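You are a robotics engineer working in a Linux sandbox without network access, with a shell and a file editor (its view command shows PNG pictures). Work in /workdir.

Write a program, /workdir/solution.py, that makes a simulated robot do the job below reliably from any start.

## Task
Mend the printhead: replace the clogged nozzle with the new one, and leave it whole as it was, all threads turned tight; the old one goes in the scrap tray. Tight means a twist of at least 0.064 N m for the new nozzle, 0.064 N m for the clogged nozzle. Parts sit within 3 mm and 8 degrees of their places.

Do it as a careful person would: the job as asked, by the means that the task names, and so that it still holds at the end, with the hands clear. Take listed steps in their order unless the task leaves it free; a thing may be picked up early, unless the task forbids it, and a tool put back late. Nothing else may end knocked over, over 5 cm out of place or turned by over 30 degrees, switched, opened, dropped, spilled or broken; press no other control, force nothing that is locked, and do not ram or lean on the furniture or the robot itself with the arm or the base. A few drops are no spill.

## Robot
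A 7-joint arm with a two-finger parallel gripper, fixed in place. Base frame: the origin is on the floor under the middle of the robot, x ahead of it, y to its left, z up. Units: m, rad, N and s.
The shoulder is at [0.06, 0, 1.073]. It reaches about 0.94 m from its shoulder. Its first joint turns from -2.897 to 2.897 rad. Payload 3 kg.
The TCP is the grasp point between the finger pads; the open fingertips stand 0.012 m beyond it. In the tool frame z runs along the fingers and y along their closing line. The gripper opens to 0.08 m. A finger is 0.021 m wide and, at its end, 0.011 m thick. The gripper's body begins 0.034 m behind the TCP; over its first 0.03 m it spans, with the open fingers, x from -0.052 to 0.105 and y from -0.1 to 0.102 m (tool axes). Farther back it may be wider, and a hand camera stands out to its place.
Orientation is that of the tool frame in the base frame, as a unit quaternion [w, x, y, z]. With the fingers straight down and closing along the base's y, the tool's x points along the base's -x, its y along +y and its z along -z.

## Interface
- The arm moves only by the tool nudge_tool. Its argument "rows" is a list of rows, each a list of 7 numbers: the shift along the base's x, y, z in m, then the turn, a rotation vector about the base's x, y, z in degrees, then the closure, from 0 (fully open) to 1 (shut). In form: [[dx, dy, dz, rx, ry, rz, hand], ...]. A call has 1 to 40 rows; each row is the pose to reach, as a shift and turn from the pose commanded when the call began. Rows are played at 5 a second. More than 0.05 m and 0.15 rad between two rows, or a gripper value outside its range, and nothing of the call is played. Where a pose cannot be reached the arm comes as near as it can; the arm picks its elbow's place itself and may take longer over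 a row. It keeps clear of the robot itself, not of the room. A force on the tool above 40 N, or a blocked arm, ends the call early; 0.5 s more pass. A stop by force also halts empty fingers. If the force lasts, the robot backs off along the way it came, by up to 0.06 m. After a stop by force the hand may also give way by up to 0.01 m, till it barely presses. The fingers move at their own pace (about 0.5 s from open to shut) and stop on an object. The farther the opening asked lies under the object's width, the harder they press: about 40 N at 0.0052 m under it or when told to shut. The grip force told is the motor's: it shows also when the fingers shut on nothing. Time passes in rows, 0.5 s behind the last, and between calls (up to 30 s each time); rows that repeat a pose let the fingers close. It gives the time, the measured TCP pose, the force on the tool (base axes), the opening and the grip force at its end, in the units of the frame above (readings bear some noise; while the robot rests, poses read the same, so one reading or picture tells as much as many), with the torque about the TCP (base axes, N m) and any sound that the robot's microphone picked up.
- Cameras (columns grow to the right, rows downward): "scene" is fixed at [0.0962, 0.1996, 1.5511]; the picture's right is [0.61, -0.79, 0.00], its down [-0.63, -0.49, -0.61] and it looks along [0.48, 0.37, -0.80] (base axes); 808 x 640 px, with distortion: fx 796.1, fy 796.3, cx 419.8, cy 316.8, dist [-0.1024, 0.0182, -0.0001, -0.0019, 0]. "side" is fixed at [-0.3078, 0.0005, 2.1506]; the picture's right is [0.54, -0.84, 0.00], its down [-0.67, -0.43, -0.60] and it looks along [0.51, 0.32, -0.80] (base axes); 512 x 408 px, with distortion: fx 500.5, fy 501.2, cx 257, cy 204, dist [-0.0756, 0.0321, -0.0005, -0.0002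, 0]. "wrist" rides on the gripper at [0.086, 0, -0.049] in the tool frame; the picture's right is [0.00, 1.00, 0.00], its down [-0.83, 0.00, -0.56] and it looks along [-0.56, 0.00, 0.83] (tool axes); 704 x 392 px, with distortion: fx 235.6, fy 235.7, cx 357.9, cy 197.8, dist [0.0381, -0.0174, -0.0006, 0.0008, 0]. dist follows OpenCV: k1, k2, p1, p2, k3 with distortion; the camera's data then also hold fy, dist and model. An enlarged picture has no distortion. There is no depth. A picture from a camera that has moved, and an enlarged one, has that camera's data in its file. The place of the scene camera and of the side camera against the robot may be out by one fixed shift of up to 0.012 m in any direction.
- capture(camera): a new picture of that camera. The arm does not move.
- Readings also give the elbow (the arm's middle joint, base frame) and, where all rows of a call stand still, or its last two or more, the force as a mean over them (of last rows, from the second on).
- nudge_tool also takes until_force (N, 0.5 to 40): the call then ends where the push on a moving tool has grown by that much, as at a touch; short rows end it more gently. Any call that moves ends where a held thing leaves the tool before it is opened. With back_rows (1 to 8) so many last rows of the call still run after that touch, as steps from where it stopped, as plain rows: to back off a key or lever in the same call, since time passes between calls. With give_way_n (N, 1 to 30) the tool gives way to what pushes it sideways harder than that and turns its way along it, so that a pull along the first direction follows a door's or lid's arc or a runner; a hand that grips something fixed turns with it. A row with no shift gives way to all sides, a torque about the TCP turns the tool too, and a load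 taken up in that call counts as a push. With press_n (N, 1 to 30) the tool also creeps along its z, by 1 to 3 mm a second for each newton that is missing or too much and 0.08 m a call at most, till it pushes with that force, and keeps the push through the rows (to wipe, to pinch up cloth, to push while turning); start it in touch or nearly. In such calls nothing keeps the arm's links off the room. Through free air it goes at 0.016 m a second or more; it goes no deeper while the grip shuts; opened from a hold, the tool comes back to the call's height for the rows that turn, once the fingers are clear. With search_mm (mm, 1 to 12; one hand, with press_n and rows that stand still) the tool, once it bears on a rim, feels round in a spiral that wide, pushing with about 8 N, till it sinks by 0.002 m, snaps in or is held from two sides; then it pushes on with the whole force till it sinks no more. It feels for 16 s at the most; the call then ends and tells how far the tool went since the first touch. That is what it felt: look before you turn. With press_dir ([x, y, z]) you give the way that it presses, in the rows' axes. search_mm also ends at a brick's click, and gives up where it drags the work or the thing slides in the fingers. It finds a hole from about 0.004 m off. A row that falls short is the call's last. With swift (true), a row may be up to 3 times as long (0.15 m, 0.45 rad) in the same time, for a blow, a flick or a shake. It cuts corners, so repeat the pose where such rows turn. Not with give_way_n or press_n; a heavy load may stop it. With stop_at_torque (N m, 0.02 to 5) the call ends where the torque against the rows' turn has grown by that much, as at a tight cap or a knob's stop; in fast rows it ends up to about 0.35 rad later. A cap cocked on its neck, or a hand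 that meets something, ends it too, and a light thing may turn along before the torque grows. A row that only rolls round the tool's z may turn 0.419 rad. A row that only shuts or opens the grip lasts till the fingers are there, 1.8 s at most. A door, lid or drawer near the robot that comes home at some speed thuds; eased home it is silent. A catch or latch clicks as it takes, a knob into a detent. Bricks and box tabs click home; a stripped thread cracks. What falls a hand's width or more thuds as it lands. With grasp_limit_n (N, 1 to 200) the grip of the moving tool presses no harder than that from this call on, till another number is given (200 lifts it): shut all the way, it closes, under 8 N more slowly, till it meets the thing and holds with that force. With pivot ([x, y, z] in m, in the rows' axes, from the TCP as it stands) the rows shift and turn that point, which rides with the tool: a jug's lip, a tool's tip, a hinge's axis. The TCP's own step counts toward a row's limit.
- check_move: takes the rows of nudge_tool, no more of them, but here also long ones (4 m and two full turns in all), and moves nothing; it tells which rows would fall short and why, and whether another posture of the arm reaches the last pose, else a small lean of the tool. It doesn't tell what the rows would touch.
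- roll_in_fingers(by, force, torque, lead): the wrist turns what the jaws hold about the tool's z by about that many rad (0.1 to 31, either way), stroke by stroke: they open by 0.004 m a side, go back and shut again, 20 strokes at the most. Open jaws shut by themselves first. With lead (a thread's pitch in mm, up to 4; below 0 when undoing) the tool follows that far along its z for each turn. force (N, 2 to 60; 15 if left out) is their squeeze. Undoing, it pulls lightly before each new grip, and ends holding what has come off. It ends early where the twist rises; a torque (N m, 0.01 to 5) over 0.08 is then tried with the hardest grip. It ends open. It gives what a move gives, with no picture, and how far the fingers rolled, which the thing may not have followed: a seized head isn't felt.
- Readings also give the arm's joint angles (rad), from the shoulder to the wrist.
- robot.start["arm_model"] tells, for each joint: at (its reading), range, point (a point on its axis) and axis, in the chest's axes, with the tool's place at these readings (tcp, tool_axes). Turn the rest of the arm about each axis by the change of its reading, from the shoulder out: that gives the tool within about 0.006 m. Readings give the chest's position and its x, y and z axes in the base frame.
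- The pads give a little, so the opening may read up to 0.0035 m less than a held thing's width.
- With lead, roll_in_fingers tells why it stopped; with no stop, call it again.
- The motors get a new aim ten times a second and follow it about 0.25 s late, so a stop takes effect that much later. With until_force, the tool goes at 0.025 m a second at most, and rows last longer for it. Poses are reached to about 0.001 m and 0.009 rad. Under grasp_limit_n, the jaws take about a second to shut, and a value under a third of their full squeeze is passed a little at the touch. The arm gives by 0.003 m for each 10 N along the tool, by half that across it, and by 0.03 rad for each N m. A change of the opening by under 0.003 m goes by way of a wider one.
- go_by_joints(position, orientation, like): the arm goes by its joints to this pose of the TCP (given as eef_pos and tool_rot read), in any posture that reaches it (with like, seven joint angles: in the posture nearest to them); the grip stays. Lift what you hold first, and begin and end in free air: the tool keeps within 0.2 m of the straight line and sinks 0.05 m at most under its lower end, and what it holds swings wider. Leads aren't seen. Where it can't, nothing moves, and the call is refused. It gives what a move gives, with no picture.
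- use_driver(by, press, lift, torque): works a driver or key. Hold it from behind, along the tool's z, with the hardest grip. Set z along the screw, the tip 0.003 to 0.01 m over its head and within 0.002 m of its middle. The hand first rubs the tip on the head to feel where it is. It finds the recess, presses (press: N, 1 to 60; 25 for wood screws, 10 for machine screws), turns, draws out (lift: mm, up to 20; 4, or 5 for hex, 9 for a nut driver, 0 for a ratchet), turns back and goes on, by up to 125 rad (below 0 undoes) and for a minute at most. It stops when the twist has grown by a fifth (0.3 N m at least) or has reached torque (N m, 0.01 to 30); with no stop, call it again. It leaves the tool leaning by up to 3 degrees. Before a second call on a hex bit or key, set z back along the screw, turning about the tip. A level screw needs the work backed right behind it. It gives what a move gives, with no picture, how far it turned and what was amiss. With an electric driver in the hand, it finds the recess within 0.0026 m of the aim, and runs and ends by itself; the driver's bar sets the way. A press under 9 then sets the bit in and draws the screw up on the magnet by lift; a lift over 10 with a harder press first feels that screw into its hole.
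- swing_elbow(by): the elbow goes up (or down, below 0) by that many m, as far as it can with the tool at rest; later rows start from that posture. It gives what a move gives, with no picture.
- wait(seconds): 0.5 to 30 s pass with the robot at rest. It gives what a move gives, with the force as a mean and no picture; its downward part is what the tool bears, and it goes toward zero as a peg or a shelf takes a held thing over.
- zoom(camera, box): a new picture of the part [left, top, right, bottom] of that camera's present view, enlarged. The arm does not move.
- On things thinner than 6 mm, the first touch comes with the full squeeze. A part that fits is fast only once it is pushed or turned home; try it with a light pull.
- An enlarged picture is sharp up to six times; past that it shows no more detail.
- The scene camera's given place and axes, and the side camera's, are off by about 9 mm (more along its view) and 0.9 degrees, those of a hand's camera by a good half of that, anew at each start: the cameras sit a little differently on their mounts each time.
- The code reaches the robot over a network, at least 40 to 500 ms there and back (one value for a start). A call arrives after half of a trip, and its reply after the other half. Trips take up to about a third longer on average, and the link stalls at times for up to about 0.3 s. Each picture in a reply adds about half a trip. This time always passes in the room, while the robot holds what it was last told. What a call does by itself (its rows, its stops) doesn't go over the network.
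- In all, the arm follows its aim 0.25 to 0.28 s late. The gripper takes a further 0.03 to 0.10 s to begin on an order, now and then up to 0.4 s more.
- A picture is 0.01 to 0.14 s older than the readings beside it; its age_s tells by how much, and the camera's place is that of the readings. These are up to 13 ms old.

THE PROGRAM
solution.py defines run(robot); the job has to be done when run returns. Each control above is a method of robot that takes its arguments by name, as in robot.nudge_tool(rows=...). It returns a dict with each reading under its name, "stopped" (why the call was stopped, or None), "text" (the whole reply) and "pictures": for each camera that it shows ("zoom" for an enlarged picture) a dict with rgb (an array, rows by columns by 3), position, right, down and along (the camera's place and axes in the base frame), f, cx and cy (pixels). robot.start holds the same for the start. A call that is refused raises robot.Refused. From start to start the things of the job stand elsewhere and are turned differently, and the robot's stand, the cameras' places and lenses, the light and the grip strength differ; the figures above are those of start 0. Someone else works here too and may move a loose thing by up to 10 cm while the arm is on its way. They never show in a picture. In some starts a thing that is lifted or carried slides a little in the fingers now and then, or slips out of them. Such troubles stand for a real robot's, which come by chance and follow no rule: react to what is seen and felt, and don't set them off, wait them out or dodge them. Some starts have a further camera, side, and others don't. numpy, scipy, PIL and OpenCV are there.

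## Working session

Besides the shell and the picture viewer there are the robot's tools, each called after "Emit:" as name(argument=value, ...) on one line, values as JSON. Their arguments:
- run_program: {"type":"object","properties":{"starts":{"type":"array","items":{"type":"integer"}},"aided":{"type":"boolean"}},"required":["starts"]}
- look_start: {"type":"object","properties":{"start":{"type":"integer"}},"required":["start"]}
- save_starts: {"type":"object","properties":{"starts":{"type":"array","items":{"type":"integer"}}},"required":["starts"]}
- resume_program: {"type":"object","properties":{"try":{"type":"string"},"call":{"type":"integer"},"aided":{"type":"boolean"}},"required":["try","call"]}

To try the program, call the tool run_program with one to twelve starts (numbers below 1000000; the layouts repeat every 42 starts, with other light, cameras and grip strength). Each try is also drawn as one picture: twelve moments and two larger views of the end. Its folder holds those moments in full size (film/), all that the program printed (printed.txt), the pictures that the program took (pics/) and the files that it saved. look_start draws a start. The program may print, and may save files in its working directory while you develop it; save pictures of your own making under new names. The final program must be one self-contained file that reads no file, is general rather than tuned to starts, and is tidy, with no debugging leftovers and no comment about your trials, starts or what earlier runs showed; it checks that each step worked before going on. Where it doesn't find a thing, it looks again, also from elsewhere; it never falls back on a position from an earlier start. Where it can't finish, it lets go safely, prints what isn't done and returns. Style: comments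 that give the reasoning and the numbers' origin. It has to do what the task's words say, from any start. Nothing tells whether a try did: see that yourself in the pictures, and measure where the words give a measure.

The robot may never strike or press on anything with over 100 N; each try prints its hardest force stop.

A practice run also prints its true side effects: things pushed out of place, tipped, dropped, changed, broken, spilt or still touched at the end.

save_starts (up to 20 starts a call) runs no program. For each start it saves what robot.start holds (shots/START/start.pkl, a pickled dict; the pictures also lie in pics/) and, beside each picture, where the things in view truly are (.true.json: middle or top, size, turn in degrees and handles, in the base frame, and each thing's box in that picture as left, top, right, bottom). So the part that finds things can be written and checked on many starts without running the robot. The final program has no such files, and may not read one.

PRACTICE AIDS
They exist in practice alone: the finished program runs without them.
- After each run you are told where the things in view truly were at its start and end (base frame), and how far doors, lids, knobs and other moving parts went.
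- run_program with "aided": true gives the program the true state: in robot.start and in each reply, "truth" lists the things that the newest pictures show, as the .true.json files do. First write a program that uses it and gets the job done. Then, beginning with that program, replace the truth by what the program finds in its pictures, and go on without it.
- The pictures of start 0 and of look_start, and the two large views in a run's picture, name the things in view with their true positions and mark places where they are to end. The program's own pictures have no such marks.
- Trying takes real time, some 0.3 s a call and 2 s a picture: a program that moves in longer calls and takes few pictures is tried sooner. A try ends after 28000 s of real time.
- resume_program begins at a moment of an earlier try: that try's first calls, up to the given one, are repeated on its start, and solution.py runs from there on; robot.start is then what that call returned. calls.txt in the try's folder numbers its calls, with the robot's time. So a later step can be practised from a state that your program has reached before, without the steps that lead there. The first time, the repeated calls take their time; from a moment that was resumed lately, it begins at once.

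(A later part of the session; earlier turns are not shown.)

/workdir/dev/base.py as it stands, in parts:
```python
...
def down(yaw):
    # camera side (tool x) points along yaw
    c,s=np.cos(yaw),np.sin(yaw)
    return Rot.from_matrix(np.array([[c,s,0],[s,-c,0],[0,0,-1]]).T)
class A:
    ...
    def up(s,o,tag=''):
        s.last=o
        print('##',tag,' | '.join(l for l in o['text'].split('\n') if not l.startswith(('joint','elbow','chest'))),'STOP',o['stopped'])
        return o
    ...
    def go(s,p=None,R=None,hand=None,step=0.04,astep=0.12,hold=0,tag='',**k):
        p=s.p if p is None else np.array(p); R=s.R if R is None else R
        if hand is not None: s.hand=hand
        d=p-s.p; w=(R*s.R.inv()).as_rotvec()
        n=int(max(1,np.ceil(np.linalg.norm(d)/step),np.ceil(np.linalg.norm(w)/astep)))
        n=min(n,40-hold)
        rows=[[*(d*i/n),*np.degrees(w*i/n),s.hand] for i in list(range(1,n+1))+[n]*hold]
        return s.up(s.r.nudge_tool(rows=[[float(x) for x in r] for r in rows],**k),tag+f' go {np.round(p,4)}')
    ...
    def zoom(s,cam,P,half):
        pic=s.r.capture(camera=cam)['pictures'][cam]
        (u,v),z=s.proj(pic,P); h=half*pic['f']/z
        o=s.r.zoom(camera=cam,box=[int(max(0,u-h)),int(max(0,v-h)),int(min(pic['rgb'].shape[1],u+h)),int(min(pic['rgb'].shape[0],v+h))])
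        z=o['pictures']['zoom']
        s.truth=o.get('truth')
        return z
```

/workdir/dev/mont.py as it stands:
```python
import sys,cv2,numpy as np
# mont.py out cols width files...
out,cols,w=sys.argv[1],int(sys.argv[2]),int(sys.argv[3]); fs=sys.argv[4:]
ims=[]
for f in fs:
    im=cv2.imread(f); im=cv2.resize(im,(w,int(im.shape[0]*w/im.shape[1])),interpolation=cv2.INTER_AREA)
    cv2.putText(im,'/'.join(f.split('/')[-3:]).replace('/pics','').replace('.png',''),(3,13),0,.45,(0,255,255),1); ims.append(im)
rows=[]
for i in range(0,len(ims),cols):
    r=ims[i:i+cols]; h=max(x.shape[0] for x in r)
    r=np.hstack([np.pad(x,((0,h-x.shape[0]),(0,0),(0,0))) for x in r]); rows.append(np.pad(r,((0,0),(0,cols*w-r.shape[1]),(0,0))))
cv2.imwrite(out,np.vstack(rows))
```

Emit:
run_program(starts=[0], aided=true)

```text
start 0: the program ran to its end; ended at 85 s after 23 calls; force stops 2, the hardest at 40 N; side effects: none; picture: runs/004_start0/film.png
truly, at the start (base frame, m): new nozzle middle [0.529, 0.484, 0.76], turned -152.0 degrees; heater cover middle [0.48, 0.556, 0.818], turned 0.0 degrees; clogged nozzle middle [0.48, 0.556, 0.821], turned 0.0 degrees; scrap tray top [0.357, 0.529, 0.744], turned -175.0 degrees; desk lamp middle [0.68, -0.24, 1.128], turned -70.0 degrees
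truly, at the end (base frame, m): new nozzle middle [0.529, 0.484, 0.76], turned -152.0 degrees; heater cover middle [0.432, 0.46, 0.76], turned 0.0 degrees; clogged nozzle middle [0.48, 0.556, 0.821], turned 0.0 degrees; scrap tray top [0.357, 0.529, 0.744], turned -175.0 degrees; scrap tray middle [0.357, 0.529, 0.751], turned -175.0 degrees; nozzle block middle [0.314, 0.629, 0.753], turned -12.0 degrees; leaflet middle [0.585, 0.74, 0.873], turned -9.0 degrees; printed long finger middle [0.167, 0.547, 0.78], turned 0.0 degrees; long finger link middle [0.167, 0.524, 0.795], turned to 85.0 degrees (shut 0.0, open 95.0); long finger tip middle [0.169, 0.499, 0.777], turned to 85.0 degrees (shut 0.0, open 95.0); ring finger link middle [0.119, 0.548, 0.814], turned to 0.0 degrees (shut 0.0, open 95.0); printed ring finger middle [0.121, 0.548, 0.78], turned 0.0 degrees; ring finger tip middle [0.114, 0.548, 0.852], turned to 0.0 degrees (shut 0.0, open 95.0); thumb tip middle [0.075, 0.548, 0.82], turned to 0.0 degrees (shut 0.0, open 95.0); printed thumb middle [0.075, 0.548, 0.78], turned 0.0 degrees; finger holder middle [0.075, 0.556, 0.758], turned 0.0 degrees
truly, parts that move: long finger link turns from 0 (shut) to 95 (open) degrees: 85 at the start, 85 to 85 on the way, 85 at the end; long finger tip turns from 0 (shut) to 95 (open) degrees: 85 at the start, 85 to 85 on the way, 85 at the end; ring finger tip turns from 0 (shut) to 95 (open) degrees: 0 at the start, 0 to 0 on the way, 0 at the end; ring finger link turns from 0 (shut) to 95 (open) degrees: 0 at the start, 0 to 0 on the way, 0 at the end; thumb tip turns from 0 (shut) to 95 (open) degrees: 0 at the start, 0 to 0 on the way, 0 at the end
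2, 0.02] | opening: 0.056 | grip_force: 0.1 STOP None
##  go [0.43 0.46 0.89] clock: 22.2 | eef_pos: [0.4304, 0.4602, 0.89] | tool_rot: [-0.001, -0.707, 0.707, 0.001] | contact_force: [0.5, -0.5, -1.2] | moment: [0.02, -0.04, -0.03] | opening: 0.056 | grip_force: 0.2 STOP None
##  go [0.48  0.556 0.87 ] clock: 23.6 | eef_pos: [0.4783, 0.5547, 0.8696] | tool_rot: [-0.003, -0.706, 0.708, 0.0] | contact_force: [-0.7, -1.1, 1.3] | moment: [0.01, 0.0, -0.03] | opening: 0.056 | grip_force: 0.1 STOP None
[('new nozzle', [0.529, 0.484, 0.76], -152.0, 0), ('heater cover', [0.432, 0.46, 0.76], 0.0, 0), ('clogged nozzle', [0.48, 0.556, 0.821], 0.0, 0)]
##  go [0.48  0.556 0.829] clock: 26.4 | eef_pos: [0.4804, 0.5575, 0.8294] | tool_rot: [0.0, 0.709, -0.705, 0.003] | contact_force: [-0.7, 0.1, 0.8] | moment: [-0.02, -0.02, -0.01] | opening: 0.0321 | grip_force: 0.0 STOP None
## roll clock: 38.1 | eef_pos: [0.48, 0.5573, 0.8294] | tool_rot: [0.002, 0.764, -0.645, 0.001] | contact_force: [0.3, -0.7, 0.2] | moment: [-0.09, 0.0, -0.04] | opening: 0.0237 | grip_force: 39.9 | stops so far: 1, the hardest at 40 N | stopped: the force on the tool passed its limit at 40 N (the readings are from after the stop); the commanded pose is now the measured one | fingers rolled: -0.017 | strokes: 2 STOP the force on the tool passed its limit at 40 N (the readings are from after the stop); the commanded pose is now the measured one
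['stopped', 'text', 'clock', 'eef_pos', 'tool_rot', 'contact_force', 'moment', 'opening', 'grip_force', 'joint angles', 'elbow', 'chest position', 'chest axes', 'stops so far', 'fingers rolled', 'strokes', 'truth', 'pictures']
[('new nozzle', [0.529, 0.484, 0.76], -152.0, 0), ('heater cover', [0.432, 0.46, 0.76], 0.0, 0), ('clogged nozzle', [0.48, 0.556, 0.821], 0.0, 0)]
## roll clock: 83.9 | eef_pos: [0.4811, 0.5556, 0.831] | tool_rot: [0.0, 0.152, 0.988, -0.003] | contact_force: [-0.7, -1.7, -0.7] | moment: [0.14, -0.11, -0.02] | opening: 0.0236 | grip_force: 40.4 | stops so far: 2, the hardest at 40 N | stopped: the force on the tool passed its limit at 40 N (the readings are from after the stop); the commanded pose is now the measured one | fingers rolled: -4.154 | strokes: 6 STOP the force on the tool passed its limit at 40 N (the readings are from after the stop); the commanded pose is now the measured one
[('new nozzle', [0.529, 0.484, 0.76], -152.0, 0), ('heater cover', [0.432, 0.46, 0.76], 0.0, 0), ('clogged nozzle', [0.48, 0.556, 0.821], 0.0, 0)]
```

```bash
cd /workdir; head -9 runs/004_start0/printed.txt | cut -c1-400; cat runs/004_start0/calls.txt | tr '\n' ';'; python3 dev/mont.py c.png 2 800 runs/004_start0/pics/*zoom.png
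```

```text
##  go [0.48  0.556 0.9  ] clock: 3.5 | eef_pos: [0.4792, 0.5561, 0.9004] | tool_rot: [-0.001, 0.709, -0.705, 0.001] | contact_force: [-0.3, -0.6, -0.1] | moment: [-0.02, 0.04, -0.02] | opening: 0.0802 | grip_force: 0.0 STOP None
##  go [0.48  0.556 0.825] clock: 5.7 | eef_pos: [0.4809, 0.5565, 0.8255] | tool_rot: [-0.001, -0.707, 0.708, 0.0] | contact_force: [0.1, 0.4, -0.7] | moment: [0.02, 0.01, 0.02] | opening: 0.0802 | grip_force: 0.1 STOP None
##  go [0.4809 0.5565 0.8255] clock: 9.4 | eef_pos: [0.4801, 0.5564, 0.8254] | tool_rot: [-0.001, -0.707, 0.708, 0.0] | contact_force: [0.1, -0.7, 0.5] | mean force: [-0.33, 0.07, 0.06] | moment: [-0.01, -0.02, 0.03] | opening: 0.0319 | grip_force: 19.6 STOP None
##  go [0.48  0.556 0.89 ] clock: 11.6 | eef_pos: [0.48, 0.5558, 0.8888] | tool_rot: [-0.001, -0.707, 0.708, 0.0] | contact_force: [-0.4, 0.2, -0.6] | moment: [0.0, -0.03, -0.03] | opening: 0.0319 | grip_force: 20.0 | heard: pop STOP None
##  go [0.43 0.46 0.89] clock: 14.1 | eef_pos: [0.4291, 0.4591, 0.8902] | tool_rot: [-0.001, -0.706, 0.708, 0.0] | contact_force: [-0.7, -0.2, 0.5] | moment: [-0.01, 0.0, 0.01] | opening: 0.0319 | grip_force: 19.8 STOP None
##  go [0.43  0.46  0.775] clock: 16.2 | eef_pos: [0.4305, 0.4608, 0.7749] | tool_rot: [0.002, -0.707, 0.708, 0.001] | contact_force: [0.5, -0.2, -0.2] | moment: [0.01, -0.03, 0.04] | opening: 0.0319 | grip_force: 20.0 STOP None
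##  go [0.43 0.46 0.76] clock: 18.3 | eef_pos: [0.4318, 0.4602, 0.7674] | tool_rot: [0.002, -0.707, 0.708, 0.001] | contact_force: [0.2, -0.6, 1.6] | moment: [-0.01, 0.0, 0.03] | opening: 0.0319 | grip_force: 19.7 | stopped in row 6: the force on the tool changed by as much as was asked; the commanded pose now lies on the row's line, as far along as the tool got STOP stopped in row 6: the force on
##  go [0.4318 0.4602 0.7674] clock: 19.9 | eef_pos: [0.4318, 0.4602, 0.7673] | tool_rot: [0.002, -0.707, 0.708, 0.001] | contact_force: [0.6, 0.6, -0.4] | mean force: [0.03, 0.2, -0.09] | moment: [-0.02, 0.02, 0.02] | opening: 0.056 | grip_force: 0.1 STOP None
##  go [0.43 0.46 0.89] clock: 22.2 | eef_pos: [0.4304, 0.4602, 0.89] | tool_rot: [-0.001, -0.707, 0.707, 0.001] | contact_force: [0.5, -0.5, -1.2] | moment: [0.02, -0.04, -0.03] | opening: 0.056 | grip_force: 0.2 STOP None
1 3.5 s nudge_tool;2 5.7 s nudge_tool;3 9.4 s nudge_tool;4 11.6 s nudge_tool;5 11.9 s capture;6 12.4 s zoom;7 14.1 s nudge_tool;8 16.2 s nudge_tool;9 18.3 s nudge_tool;10 19.9 s nudge_tool;11 22.2 s nudge_tool;12 23.6 s nudge_tool;13 23.9 s capture;14 24.4 s zoom;15 26.4 s nudge_tool;16 26.7 s capture;17 27.2 s zoom;18 38.1 s roll_in_fingers;19 38.4 s capture;20 38.9 s zoom;21 83.9 s roll_in_fingers;22 84.2 s capture;23 84.7 s zoom;
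```

View /workdir/c.png

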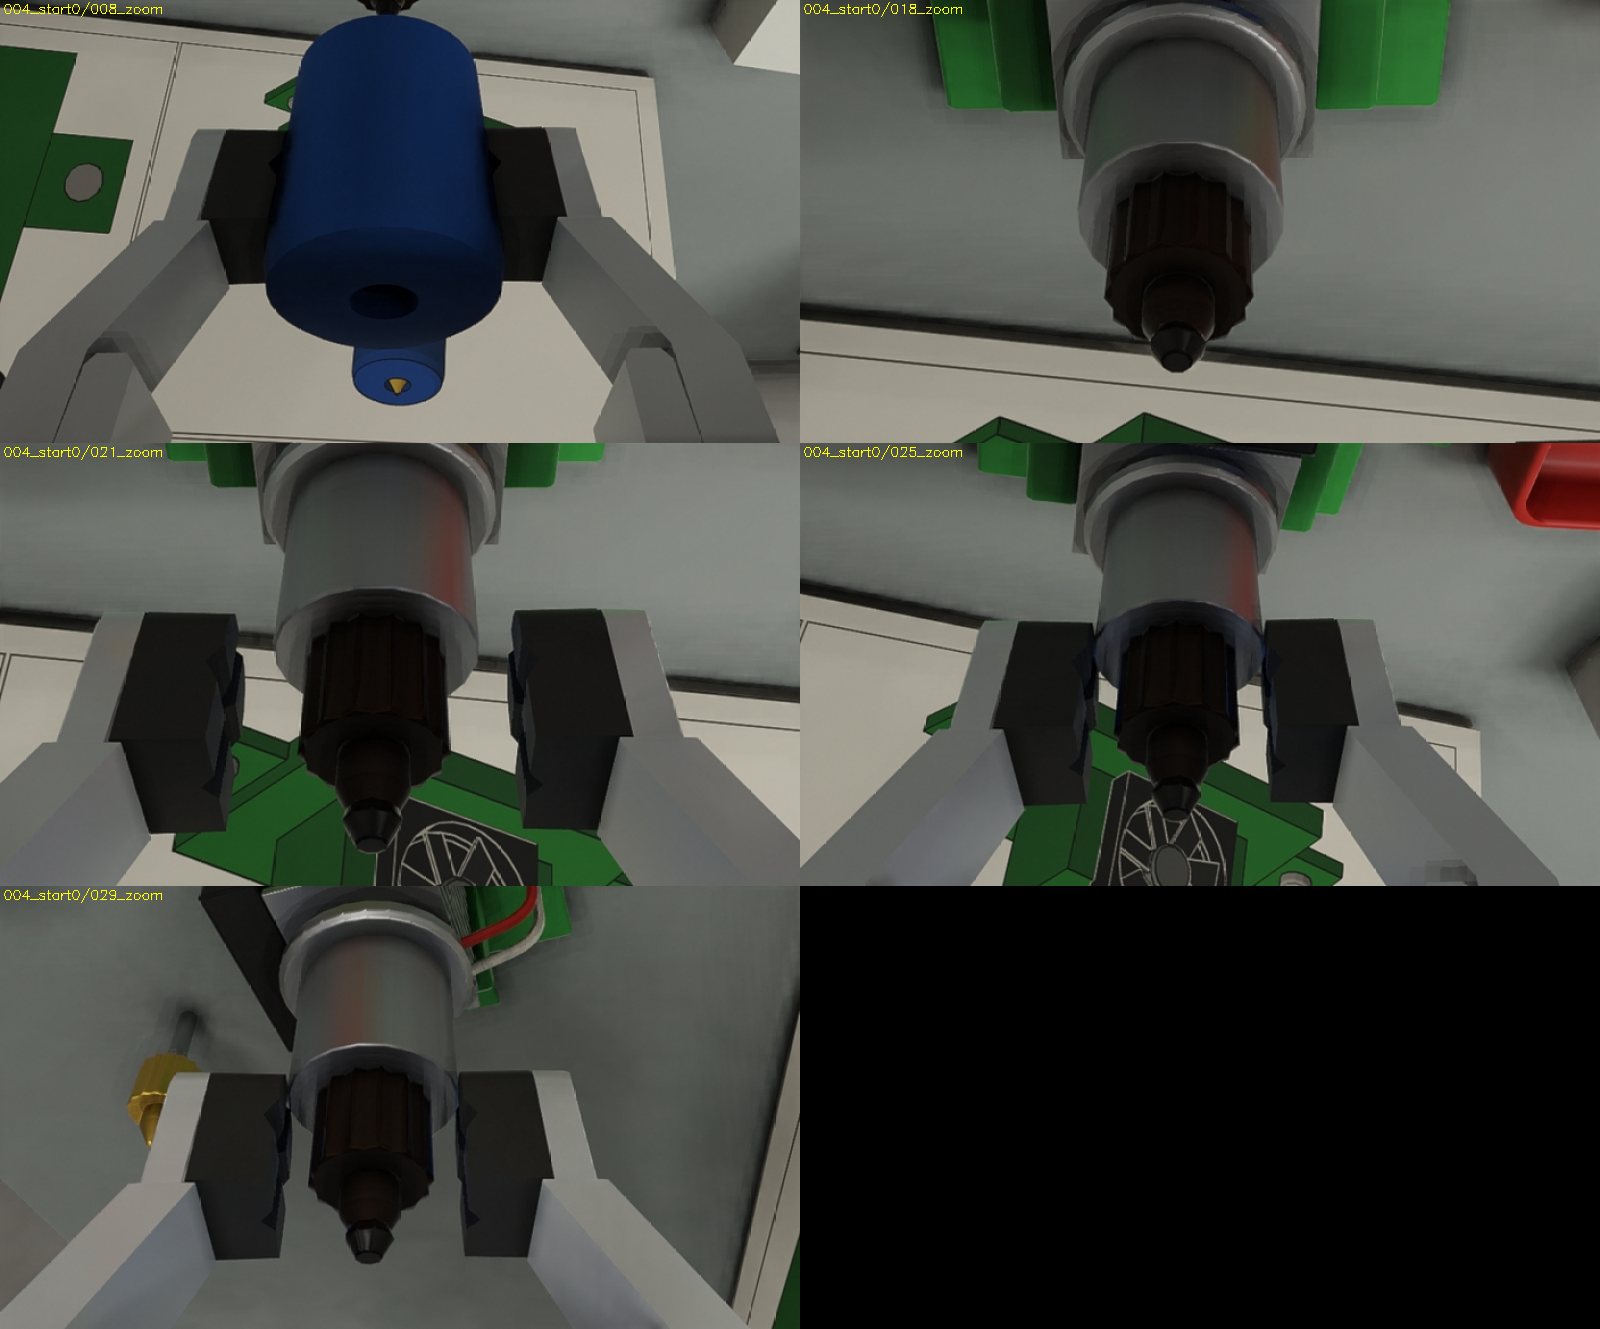

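```bash
cd /workdir; cat dev/base.py > solution.py; cat >> solution.py <<'E'
def run(robot):
    a=A(robot); a.hand=0.3
    c=np.array([0.48,0.556,0.82])
    R=down(-np.pi/2)
    def show():
        print([ (x['name'],x['centre'],x['yaw'],x['tilt']) for x in a.truth if x['name'] in('heater cover','new nozzle','clogged nozzle')])
    a.go([c[0],c[1],0.836],R,step=0.01,hand=0.6)
    a.go([c[0],c[1],0.834],R,hold=2)
    for i in range(4):
        o=a.up(robot.roll_in_fingers(by=-6.28,force=25,lead=-1.0),'roll')
        print(o['joint angles'])
        a.zoom('wrist',c,0.03); show()
        if o['grip_force']>5: break
E
```

```text
(no output)
```

Emit:
resume_program(try="runs/004_start0", call=14, aided=true)

```text
start 0: the program ran to its end; ended at 138 s after 14 calls; force stops 0; side effects: wh nozzle old is still touched; picture: runs/005_start0/film.png
truly, at the start (base frame, m): new nozzle middle [0.529, 0.484, 0.76], turned -152.0 degrees; heater cover middle [0.48, 0.556, 0.818], turned 0.0 degrees; clogged nozzle middle [0.48, 0.556, 0.821], turned 0.0 degrees; scrap tray top [0.357, 0.529, 0.744], turned -175.0 degrees; desk lamp middle [0.68, -0.24, 1.128], turned -70.0 degrees
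truly, at the end (base frame, m): new nozzle middle [0.529, 0.484, 0.76], turned -152.0 degrees; heater cover middle [0.431, 0.46, 0.76], turned 0.0 degrees; clogged nozzle middle [0.48, 0.555, 0.829], turned 164.0 degrees; scrap tray top [0.357, 0.529, 0.744], turned -175.0 degrees; scrap tray middle [0.357, 0.529, 0.751], turned -175.0 degrees; nozzle block middle [0.314, 0.629, 0.753], turned -12.0 degrees; leaflet middle [0.585, 0.74, 0.873], turned -9.0 degrees; long finger link middle [0.167, 0.524, 0.795], turned to 85.0 degrees (shut 0.0, open 95.0); printed long finger middle [0.167, 0.547, 0.78], turned 0.0 degrees; long finger tip middle [0.169, 0.499, 0.777], turned to 85.0 degrees (shut 0.0, open 95.0); ring finger link middle [0.119, 0.548, 0.814], turned to 0.0 degrees (shut 0.0, open 95.0); printed ring finger middle [0.121, 0.548, 0.78], turned 0.0 degrees; ring finger tip middle [0.114, 0.548, 0.852], turned to 0.0 degrees (shut 0.0, open 95.0); thumb tip middle [0.075, 0.548, 0.82], turned to 0.0 degrees (shut 0.0, open 95.0); printed thumb middle [0.075, 0.548, 0.78], turned 0.0 degrees; finger holder middle [0.075, 0.556, 0.758], turned 0.0 degrees
truly, parts that move: long finger link turns from 0 (shut) to 95 (open) degrees: 85 at the start, 85 to 85 on the way, 85 at the end; long finger tip turns from 0 (shut) to 95 (open) degrees: 85 at the start, 85 to 85 on the way, 85 at the end; ring finger tip turns from 0 (shut) to 95 (open) degrees: 0 at the start, 0 to 0 on the way, 0 at the end; ring finger link turns from 0 (shut) to 95 (open) degrees: 0 at the start, 0 to 0 on the way, 0 at the end; thumb tip turns from 0 (shut) to 95 (open) degrees: 0 at the start, 0 to 0 on the way, 0 at the end
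##  go [0.48  0.556 0.836] clock: 25.5 | eef_pos: [0.4808, 0.5565, 0.8368] | tool_rot: [0.0, -0.707, 0.707, 0.0] | contact_force: [-0.1, -0.1, 0.4] | moment: [-0.03, 0.0, 0.0] | opening: 0.0322 | grip_force: 0.1 STOP None
##  go [0.48  0.556 0.834] clock: 27.0 | eef_pos: [0.4801, 0.5557, 0.834] | tool_rot: [0.0, -0.707, 0.707, 0.0] | contact_force: [0.7, -0.4, -0.1] | mean force: [0.1, -0.24, 0.14] | moment: [-0.01, 0.01, -0.02] | opening: 0.0322 | grip_force: 0.0 STOP None
## roll clock: 51.8 | eef_pos: [0.4802, 0.5551, 0.835] | tool_rot: [0.002, 0.706, 0.708, 0.001] | contact_force: [-0.6, -0.4, -0.2] | mean force: [-0.17, -0.08, -0.01] | moment: [0.03, 0.0, 0.03] | opening: 0.0242 | grip_force: 0.1 | fingers rolled: -6.283 | strokes: 3 STOP None
[0.297, 0.956, 0.799, 1.55, -0.791, 0.981, -3.372]
[('new nozzle', [0.529, 0.484, 0.76], -152.0, 0), ('heater cover', [0.431, 0.46, 0.76], 0.0, 0), ('clogged nozzle', [0.48, 0.556, 0.822], -16.0, 0)]
## roll clock: 84.9 | eef_pos: [0.4801, 0.5563, 0.8367] | tool_rot: [0.002, 0.706, 0.708, 0.003] | contact_force: [-0.3, -0.2, 0.6] | mean force: [-0.19, 0.25, 0.13] | moment: [0.01, -0.02, 0.0] | opening: 0.0233 | grip_force: 0.0 | fingers rolled: -6.283 | strokes: 3 STOP None
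[0.295, 0.956, 0.803, 1.55, -0.792, 0.979, -3.37]
[('new nozzle', [0.529, 0.484, 0.76], -152.0, 0), ('heater cover', [0.431, 0.46, 0.76], 0.0, 0), ('clogged nozzle', [0.48, 0.556, 0.823], -16.0, 0)]
## roll clock: 117.9 | eef_pos: [0.4803, 0.5556, 0.8371] | tool_rot: [0.002, 0.707, 0.707, 0.003] | contact_force: [0.6, -0.4, 0.2] | mean force: [0.17, -0.11, -0.14] | moment: [0.02, 0.02, 0.0] | opening: 0.0244 | grip_force: 0.1 | fingers rolled: -6.283 | strokes: 3 STOP None
[0.291, 0.955, 0.805, 1.553, -0.794, 0.977, -3.368]
[('new nozzle', [0.529, 0.484, 0.76], -152.0, 0), ('heater cover', [0.431, 0.46, 0.76], 0.0, 0), ('clogged nozzle', [0.48, 0.556, 0.824], -16.0, 0)]
## roll clock: 136.4 | eef_pos: [0.48, 0.5548, 0.8423] | tool_rot: [0.0, 0.706, 0.708, 0.002] | contact_force: [-0.3, 0.6, 0.4] | moment: [0.0, 0.05, -0.01] | opening: 0.0143 | grip_force: 20.3 | fingers rolled: -3.142 | strokes: 2 | stopped: it has come off its thread and is still held STOP it has come off its thread and is still held
[0.283, 0.948, 0.813, 1.559, -0.789, 0.983, -3.372]
[('new nozzle', [0.529, 0.484, 0.76], -152.0, 0), ('heater cover', [0.431, 0.46, 0.76], 0.0, 0), ('clogged nozzle', [0.48, 0.555, 0.829], 164.0, 1)]
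```

```bash
cd /workdir; cat runs/005_start0/calls.txt | tr '\n' ';'; cat dev/base.py > solution.py; cat >> solution.py <<'E'
def run(robot):
    a=A(robot); a.hand=1
    c=np.array([0.48,0.556,0.82]); n=np.array([0.529, 0.484, 0.76]); t=np.array([0.357, 0.529, 0.744])
    R=down(-np.pi/2)
    def show():
        print([ (x['name'],x['centre'],x['yaw'],x['tilt']) for x in a.truth if x['name'] in('heater cover','new nozzle','clogged nozzle')])
    a.go(a.p+[0,0,0.04],step=0.005)
    a.go(a.p,R)
    a.zoom('wrist',a.p-[0,0,.01],0.03); show()
    a.go([t[0],t[1],0.88],R)
    a.go([t[0],t[1],0.79],R)
    a.go([t[0],t[1],0.77],R,step=0.002,until_force=2)
    a.go(hand=0.6,hold=2)
    a.go([t[0],t[1],0.88],R)
    a.go([c[0],c[1],0.86],R)
    a.zoom('wrist',c,0.03); show()
    a.go([n[0],n[1],0.86],R)
    a.go([n[0],n[1],0.80],R)
    a.zoom('wrist',n,0.03); show()
    a.go([n[0],n[1],0.7735],R,step=0.01)
    a.go([n[0],n[1],0.7735],R,hold=1)
    a.go(hand=1,hold=3,grasp_limit_n=20)
    a.go([n[0],n[1],0.88],R)
    a.zoom('wrist',a.p-[0,0,.01],0.03); show()
    a.go([c[0],c[1],0.87],R)
    a.go([c[0],c[1],0.858],R,hold=1)
    a.zoom('wrist',a.p-[0,0,.02],0.03); show()
    a.go([c[0],c[1],0.83],R,step=0.001,until_force=3)
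    a.zoom('wrist',a.p-[0,0,.01],0.03); show()
E
```

```text
1 3.5 s nudge_tool;2 5.7 s nudge_tool;3 9.2 s nudge_tool;4 11.5 s nudge_tool;5 11.6 s capture;6 12.1 s zoom;7 13.8 s nudge_tool;8 15.9 s nudge_tool;9 17.9 s nudge_tool;10 19.4 s nudge_tool;11 21.6 s nudge_tool;12 23.0 s nudge_tool;13 23.2 s capture;14 23.7 s zoom;15 25.5 s nudge_tool;16 27.0 s nudge_tool;17 51.8 s roll_in_fingers;18 52.1 s capture;19 52.6 s zoom;20 84.9 s roll_in_fingers;21 85.2 s capture;22 85.7 s zoom;23 117.9 s roll_in_fingers;24 118.2 s capture;25 118.7 s zoom;26 136.4 s roll_in_fingers;27 136.7 s capture;28 137.2 s zoom;
```

Emit:
resume_program(try="runs/005_start0", call=26, aided=true)

```text
start 0: the program ran to its end; ended at 176 s after 29 calls; force stops 0; side effects: wh nozzle new is still touched; picture: runs/006_start0/film.png
truly, at the start (base frame, m): new nozzle middle [0.529, 0.484, 0.76], turned -152.0 degrees; heater cover middle [0.48, 0.556, 0.818], turned 0.0 degrees; clogged nozzle middle [0.48, 0.556, 0.821], turned 0.0 degrees; scrap tray top [0.357, 0.529, 0.744], turned -175.0 degrees; desk lamp middle [0.68, -0.24, 1.128], turned -70.0 degrees
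truly, at the end (base frame, m): new nozzle middle [0.48, 0.556, 0.838], turned -152.0 degrees; heater cover middle [0.431, 0.46, 0.76], turned 0.0 degrees; clogged nozzle middle [0.357, 0.53, 0.764], turned -15.0 degrees; scrap tray top [0.357, 0.529, 0.744], turned -175.0 degrees; scrap tray middle [0.357, 0.529, 0.751], turned -175.0 degrees; leaflet middle [0.585, 0.74, 0.873], turned -9.0 degrees; nozzle block middle [0.314, 0.629, 0.753], turned -12.0 degrees; long finger link middle [0.167, 0.524, 0.795], turned to 85.0 degrees (shut 0.0, open 95.0); printed long finger middle [0.167, 0.547, 0.78], turned 0.0 degrees; long finger tip middle [0.169, 0.499, 0.777], turned to 85.0 degrees (shut 0.0, open 95.0); ring finger link middle [0.119, 0.548, 0.814], turned to 0.0 degrees (shut 0.0, open 95.0); printed ring finger middle [0.121, 0.548, 0.78], turned 0.0 degrees; ring finger tip middle [0.114, 0.548, 0.852], turned to 0.0 degrees (shut 0.0, open 95.0); thumb tip middle [0.075, 0.548, 0.82], turned to 0.0 degrees (shut 0.0, open 95.0); printed thumb middle [0.075, 0.548, 0.78], turned 0.0 degrees; finger holder middle [0.075, 0.556, 0.758], turned 0.0 degrees
truly, parts that move: long finger link turns from 0 (shut) to 95 (open) degrees: 85 at the start, 85 to 85 on the way, 85 at the end; long finger tip turns from 0 (shut) to 95 (open) degrees: 85 at the start, 85 to 85 on the way, 85 at the end; ring finger link turns from 0 (shut) to 95 (open) degrees: 0 at the start, 0 to 0 on the way, 0 at the end; ring finger tip turns from 0 (shut) to 95 (open) degrees: 0 at the start, 0 to 0 on the way, 0 at the end; thumb tip turns from 0 (shut) to 95 (open) degrees: 0 at the start, 0 to 0 on the way, 0 at the end
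-152.0, 0), ('heater cover', [0.431, 0.46, 0.76], 0.0, 0), ('clogged nozzle', [0.357, 0.53, 0.764], -15.0, 0)]
##  go [0.529  0.484  0.7735] clock: 163.0 | eef_pos: [0.528, 0.4835, 0.7739] | tool_rot: [-0.002, -0.707, 0.707, -0.003] | contact_force: [0.1, -0.1, 0.3] | moment: [-0.03, 0.0, -0.01] | opening: 0.0325 | grip_force: 0.1 STOP None
##  go [0.529  0.484  0.7735] clock: 164.3 | eef_pos: [0.5286, 0.4839, 0.7738] | tool_rot: [-0.003, 0.707, -0.707, -0.001] | contact_force: [-0.2, -0.6, -0.3] | moment: [0.0, 0.01, -0.01] | opening: 0.0325 | grip_force: 0.2 STOP None
##  go [0.5286 0.4839 0.7738] clock: 166.7 | eef_pos: [0.5286, 0.4838, 0.7737] | tool_rot: [-0.003, 0.707, -0.707, -0.001] | contact_force: [-0.3, 0.6, -0.5] | mean force: [-0.08, -0.12, -0.04] | moment: [0.0, 0.02, 0.02] | opening: 0.0149 | grip_force: 18.2 STOP None
##  go [0.529 0.484 0.88 ] clock: 168.2 | eef_pos: [0.5291, 0.483, 0.8809] | tool_rot: [-0.001, -0.707, 0.707, 0.001] | contact_force: [-0.2, -0.3, -0.2] | moment: [0.02, -0.02, -0.01] | opening: 0.0149 | grip_force: 18.7 STOP None
[('new nozzle', [0.529, 0.483, 0.868], -152.0, 0), ('heater cover', [0.431, 0.46, 0.76], 0.0, 0), ('clogged nozzle', [0.357, 0.53, 0.764], -15.0, 0)]
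##  go [0.48  0.556 0.87 ] clock: 170.7 | eef_pos: [0.4802, 0.5555, 0.8701] | tool_rot: [0.0, -0.707, 0.707, 0.0] | contact_force: [0.0, -0.1, -0.1] | moment: [0.04, 0.04, 0.02] | opening: 0.0149 | grip_force: 18.9 STOP None
##  go [0.48  0.556 0.858] clock: 171.9 | eef_pos: [0.4792, 0.5567, 0.8576] | tool_rot: [0.001, -0.707, 0.707, 0.001] | contact_force: [0.1, -0.4, 0.3] | moment: [0.03, -0.02, 0.01] | opening: 0.0149 | grip_force: 18.5 STOP None
[('new nozzle', [0.479, 0.556, 0.844], -152.0, 0), ('heater cover', [0.431, 0.46, 0.76], 0.0, 0), ('clogged nozzle', [0.357, 0.53, 0.764], -15.0, 0)]
##  go [0.48  0.556 0.83 ] clock: 175.2 | eef_pos: [0.4798, 0.5565, 0.851] | tool_rot: [0.0, -0.707, 0.707, 0.0] | contact_force: [0.6, -0.5, -0.1] | moment: [0.0, -0.01, 0.01] | opening: 0.0149 | grip_force: 18.9 | stopped in row 8: the force on the tool changed by as much as was asked; the commanded pose now lies on the row's line, as far along as the tool got STOP stopped in row 8: the force on the tool changed by as much as was asked; the commanded pose now lies on the row's line, as far along as the tool got
[('new nozzle', [0.48, 0.556, 0.838], -152.0, 0), ('heater cover', [0.431, 0.46, 0.76], 0.0, 0), ('clogged nozzle', [0.357, 0.53, 0.764], -15.0, 0)]
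```

```bash
cd /workdir; d=$(ls -d runs/* | tail -1); python3 dev/mont.py c.png 2 800 $d/pics/*zoom.png; tail -1 $d/calls.txt; ls $d/pics | grep zoom.png
```

```text
55 176.1 s zoom
042_zoom.png
051_zoom.png
055_zoom.png
062_zoom.png
067_zoom.png
070_zoom.png
```

View /workdir/c.png

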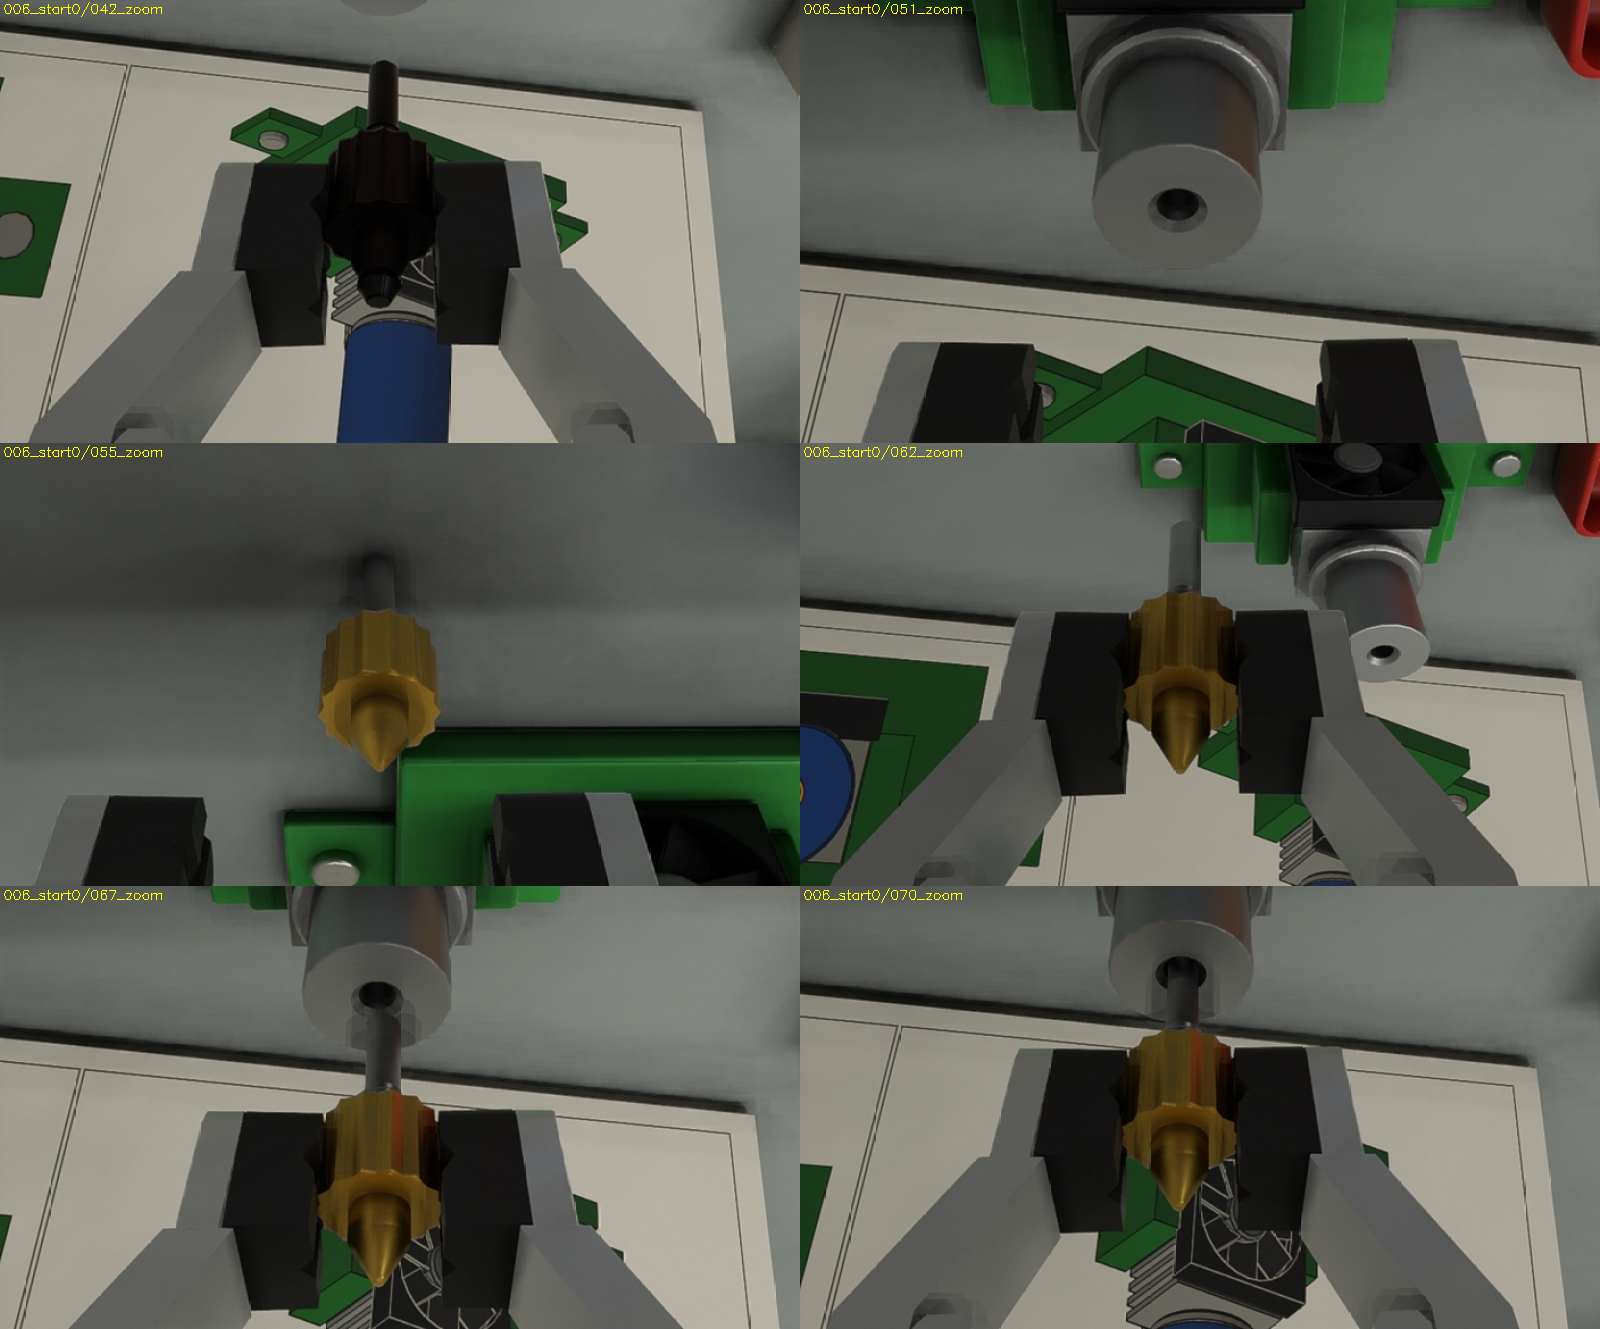

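```bash
cd /workdir; cat dev/base.py > solution.py; cat >> solution.py <<'E'
def run(robot):
    a=A(robot); a.hand=1
    c=np.array([0.48,0.556,0.82])
    R=down(-np.pi/2)
    def show():
        print([ (x['name'],x['centre'],x['yaw'],x['tilt']) for x in a.truth if x['name'] in('new nozzle',)])
    for i in range(3):
        a.go(hold=8,press_n=4)
    a.zoom('wrist',a.p-[0,0,.01],0.03); show()
    for i in range(5):
        o=a.up(robot.roll_in_fingers(by=6.28,force=25,lead=1.0,torque=0.12),'roll')
        print(o['joint angles'])
        a.zoom('wrist',c,0.03); show()
        if o['stopped']: break
E
```

```text
(no output)
```

Emit:
resume_program(try="runs/006_start0", call=55, aided=true)

```text
start 0: the program ran to its end; ended at 286 s after 17 calls; force stops 0; side effects: none; picture: runs/007_start0/film.png
truly, at the start (base frame, m): new nozzle middle [0.529, 0.484, 0.76], turned -152.0 degrees; heater cover middle [0.48, 0.556, 0.818], turned 0.0 degrees; clogged nozzle middle [0.48, 0.556, 0.821], turned 0.0 degrees; scrap tray top [0.357, 0.529, 0.744], turned -175.0 degrees; desk lamp middle [0.68, -0.24, 1.128], turned -70.0 degrees
truly, at the end (base frame, m): new nozzle middle [0.48, 0.556, 0.821], turned -151.0 degrees; heater cover middle [0.431, 0.46, 0.76], turned 0.0 degrees; clogged nozzle middle [0.357, 0.53, 0.764], turned -15.0 degrees; scrap tray top [0.357, 0.529, 0.744], turned -175.0 degrees; scrap tray middle [0.357, 0.529, 0.751], turned -175.0 degrees; nozzle block middle [0.314, 0.629, 0.753], turned -12.0 degrees; leaflet middle [0.585, 0.74, 0.873], turned -9.0 degrees; printed long finger middle [0.167, 0.547, 0.78], turned 0.0 degrees; long finger link middle [0.167, 0.524, 0.795], turned to 85.0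 degrees (shut 0.0, open 95.0); long finger tip middle [0.169, 0.499, 0.777], turned to 85.0 degrees (shut 0.0, open 95.0); ring finger link middle [0.119, 0.548, 0.814], turned to 0.0 degrees (shut 0.0, open 95.0); printed ring finger middle [0.121, 0.548, 0.78], turned 0.0 degrees; ring finger tip middle [0.114, 0.548, 0.852], turned to 0.0 degrees (shut 0.0, open 95.0); thumb tip middle [0.075, 0.548, 0.82], turned to 0.0 degrees (shut 0.0, open 95.0); printed thumb middle [0.075, 0.548, 0.78], turned 0.0 degrees; finger holder middle [0.075, 0.556, 0.758], turned 0.0 degrees
truly, parts that move: long finger link turns from 0 (shut) to 95 (open) degrees: 85 at the start, 85 to 85 on the way, 85 at the end; long finger tip turns from 0 (shut) to 95 (open) degrees: 85 at the start, 85 to 85 on the way, 85 at the end; ring finger link turns from 0 (shut) to 95 (open) degrees: 0 at the start, 0 to 0 on the way, 0 at the end; ring finger tip turns from 0 (shut) to 95 (open) degrees: 0 at the start, 0 to 0 on the way, 0 at the end; thumb tip turns from 0 (shut) to 95 (open) degrees: 0 at the start, 0 to 0 on the way, 0 at the end
##  go [0.4799 0.5566 0.8459] clock: 179.1 | eef_pos: [0.4801, 0.5565, 0.838] | tool_rot: [-0.001, -0.707, 0.707, -0.001] | contact_force: [1.8, -2.0, -0.3] | mean force: [1.65, -1.94, 0.67] | moment: [-0.04, -0.01, 0.0] | opening: 0.0148 | grip_force: 18.4 STOP None
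##  go [0.4801 0.5565 0.838 ] clock: 181.8 | eef_pos: [0.4803, 0.5564, 0.8367] | tool_rot: [-0.001, -0.707, 0.707, -0.001] | contact_force: [-0.4, -3.3, 4.0] | mean force: [0.78, -3.35, 3.38] | moment: [-0.02, 0.0, 0.01] | opening: 0.0148 | grip_force: 18.0 STOP None
##  go [0.4803 0.5564 0.8367] clock: 184.4 | eef_pos: [0.4803, 0.5564, 0.8367] | tool_rot: [-0.001, -0.707, 0.707, -0.001] | contact_force: [3.1, -1.0, 1.1] | mean force: [0.96, -3.27, 3.7] | moment: [-0.05, 0.0, 0.01] | opening: 0.0148 | grip_force: 18.7 STOP None
[('new nozzle', [0.48, 0.556, 0.824], -151.0, 0)]
## roll clock: 212.7 | eef_pos: [0.4804, 0.556, 0.8361] | tool_rot: [0.004, 0.708, -0.706, 0.003] | contact_force: [0.0, 0.3, 0.1] | mean force: [0.1, -0.05, -0.02] | moment: [0.04, 0.04, -0.02] | opening: 0.0246 | grip_force: 0.2 | fingers rolled: 6.283 | strokes: 4 STOP None
[0.634, 0.785, 0.349, 1.574, -0.333, 0.85, -0.463]
[('new nozzle', [0.48, 0.556, 0.823], -150.0, 0)]
## roll clock: 241.4 | eef_pos: [0.4803, 0.5552, 0.8354] | tool_rot: [0.004, 0.707, -0.707, 0.006] | contact_force: [0.3, -0.6, 1.0] | mean force: [-0.06, -0.1, 0.18] | moment: [0.0, 0.01, 0.02] | opening: 0.0246 | grip_force: 0.0 | fingers rolled: 6.283 | strokes: 4 STOP None
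[0.63, 0.787, 0.354, 1.573, -0.346, 0.853, -0.45]
[('new nozzle', [0.48, 0.556, 0.822], -150.0, 0)]
## roll clock: 270.7 | eef_pos: [0.4802, 0.5554, 0.8341] | tool_rot: [-0.006, -0.705, 0.709, -0.007] | contact_force: [0.9, -0.1, 0.5] | mean force: [-0.13, -0.21, 0.05] | moment: [-0.04, -0.03, 0.04] | opening: 0.0245 | grip_force: 0.1 | fingers rolled: 6.283 | strokes: 4 STOP None
[0.63, 0.792, 0.356, 1.569, -0.353, 0.859, -0.44]
[('new nozzle', [0.48, 0.556, 0.821], -144.0, 0)]
## roll clock: 284.6 | eef_pos: [0.4801, 0.5554, 0.8342] | tool_rot: [-0.004, -0.584, 0.812, -0.005] | contact_force: [0.2, -0.7, -0.8] | mean force: [0.1, -0.15, 0.07] | moment: [0.01, 0.03, -0.02] | opening: 0.0247 | grip_force: 0.2 | fingers rolled: 0.017 | strokes: 2 | stopped: the twist at the wrist rose to the torque asked for STOP the twist at the wrist rose to the torque asked for
[0.672, 0.78, 0.304, 1.574, -0.293, 0.843, -0.155]
[('new nozzle', [0.48, 0.556, 0.821], -151.0, 0)]
```

```bash
cd /workdir; d=$(ls -d runs/* | tail -1); cut -c1-420 $d/printed.txt | head -5;  tail -1 $d/calls.txt
```

```text
##  go [0.4799 0.5566 0.8459] clock: 179.1 | eef_pos: [0.4801, 0.5565, 0.838] | tool_rot: [-0.001, -0.707, 0.707, -0.001] | contact_force: [1.8, -2.0, -0.3] | mean force: [1.65, -1.94, 0.67] | moment: [-0.04, -0.01, 0.0] | opening: 0.0148 | grip_force: 18.4 STOP None
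##  go [0.4801 0.5565 0.838 ] clock: 181.8 | eef_pos: [0.4803, 0.5564, 0.8367] | tool_rot: [-0.001, -0.707, 0.707, -0.001] | contact_force: [-0.4, -3.3, 4.0] | mean force: [0.78, -3.35, 3.38] | moment: [-0.02, 0.0, 0.01] | opening: 0.0148 | grip_force: 18.0 STOP None
##  go [0.4803 0.5564 0.8367] clock: 184.4 | eef_pos: [0.4803, 0.5564, 0.8367] | tool_rot: [-0.001, -0.707, 0.707, -0.001] | contact_force: [3.1, -1.0, 1.1] | mean force: [0.96, -3.27, 3.7] | moment: [-0.05, 0.0, 0.01] | opening: 0.0148 | grip_force: 18.7 STOP None
[('new nozzle', [0.48, 0.556, 0.824], -151.0, 0)]
## roll clock: 212.7 | eef_pos: [0.4804, 0.556, 0.8361] | tool_rot: [0.004, 0.708, -0.706, 0.003] | contact_force: [0.0, 0.3, 0.1] | mean force: [0.1, -0.05, -0.02] | moment: [0.04, 0.04, -0.02] | opening: 0.0246 | grip_force: 0.2 | fingers rolled: 6.283 | strokes: 4 STOP None
72 285.4 s zoom
```

```bash
cd /workdir; cat dev/base.py > solution.py; cat >> solution.py <<'E'
def run(robot):
    a=A(robot); a.hand=1
    a.go(hold=3,grasp_limit_n=60)
    def yaw(): 
        x=a.R.as_matrix()[:,0]; return np.degrees(np.arctan2(x[1],x[0]))
    for d in [-1]*14+[-2]*12+[-4]*10:
        o=robot.nudge_tool(rows=[[0,0,0,0,0,d,1]]*2); a.last=o
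        m=[o['moment'][2]]+[robot.wait(seconds=0.5)['moment'][2] for i in range(5)]
        print(round(yaw(),2),np.round(np.mean(m),3),np.round(np.std(m),3),o['opening'],o['grip_force'],o.get('heard'),o['stopped'],[x['yaw'] for x in robot.capture(camera='side')['truth'] if x['name']=='new nozzle'])
E
```

```text
(no output)
```

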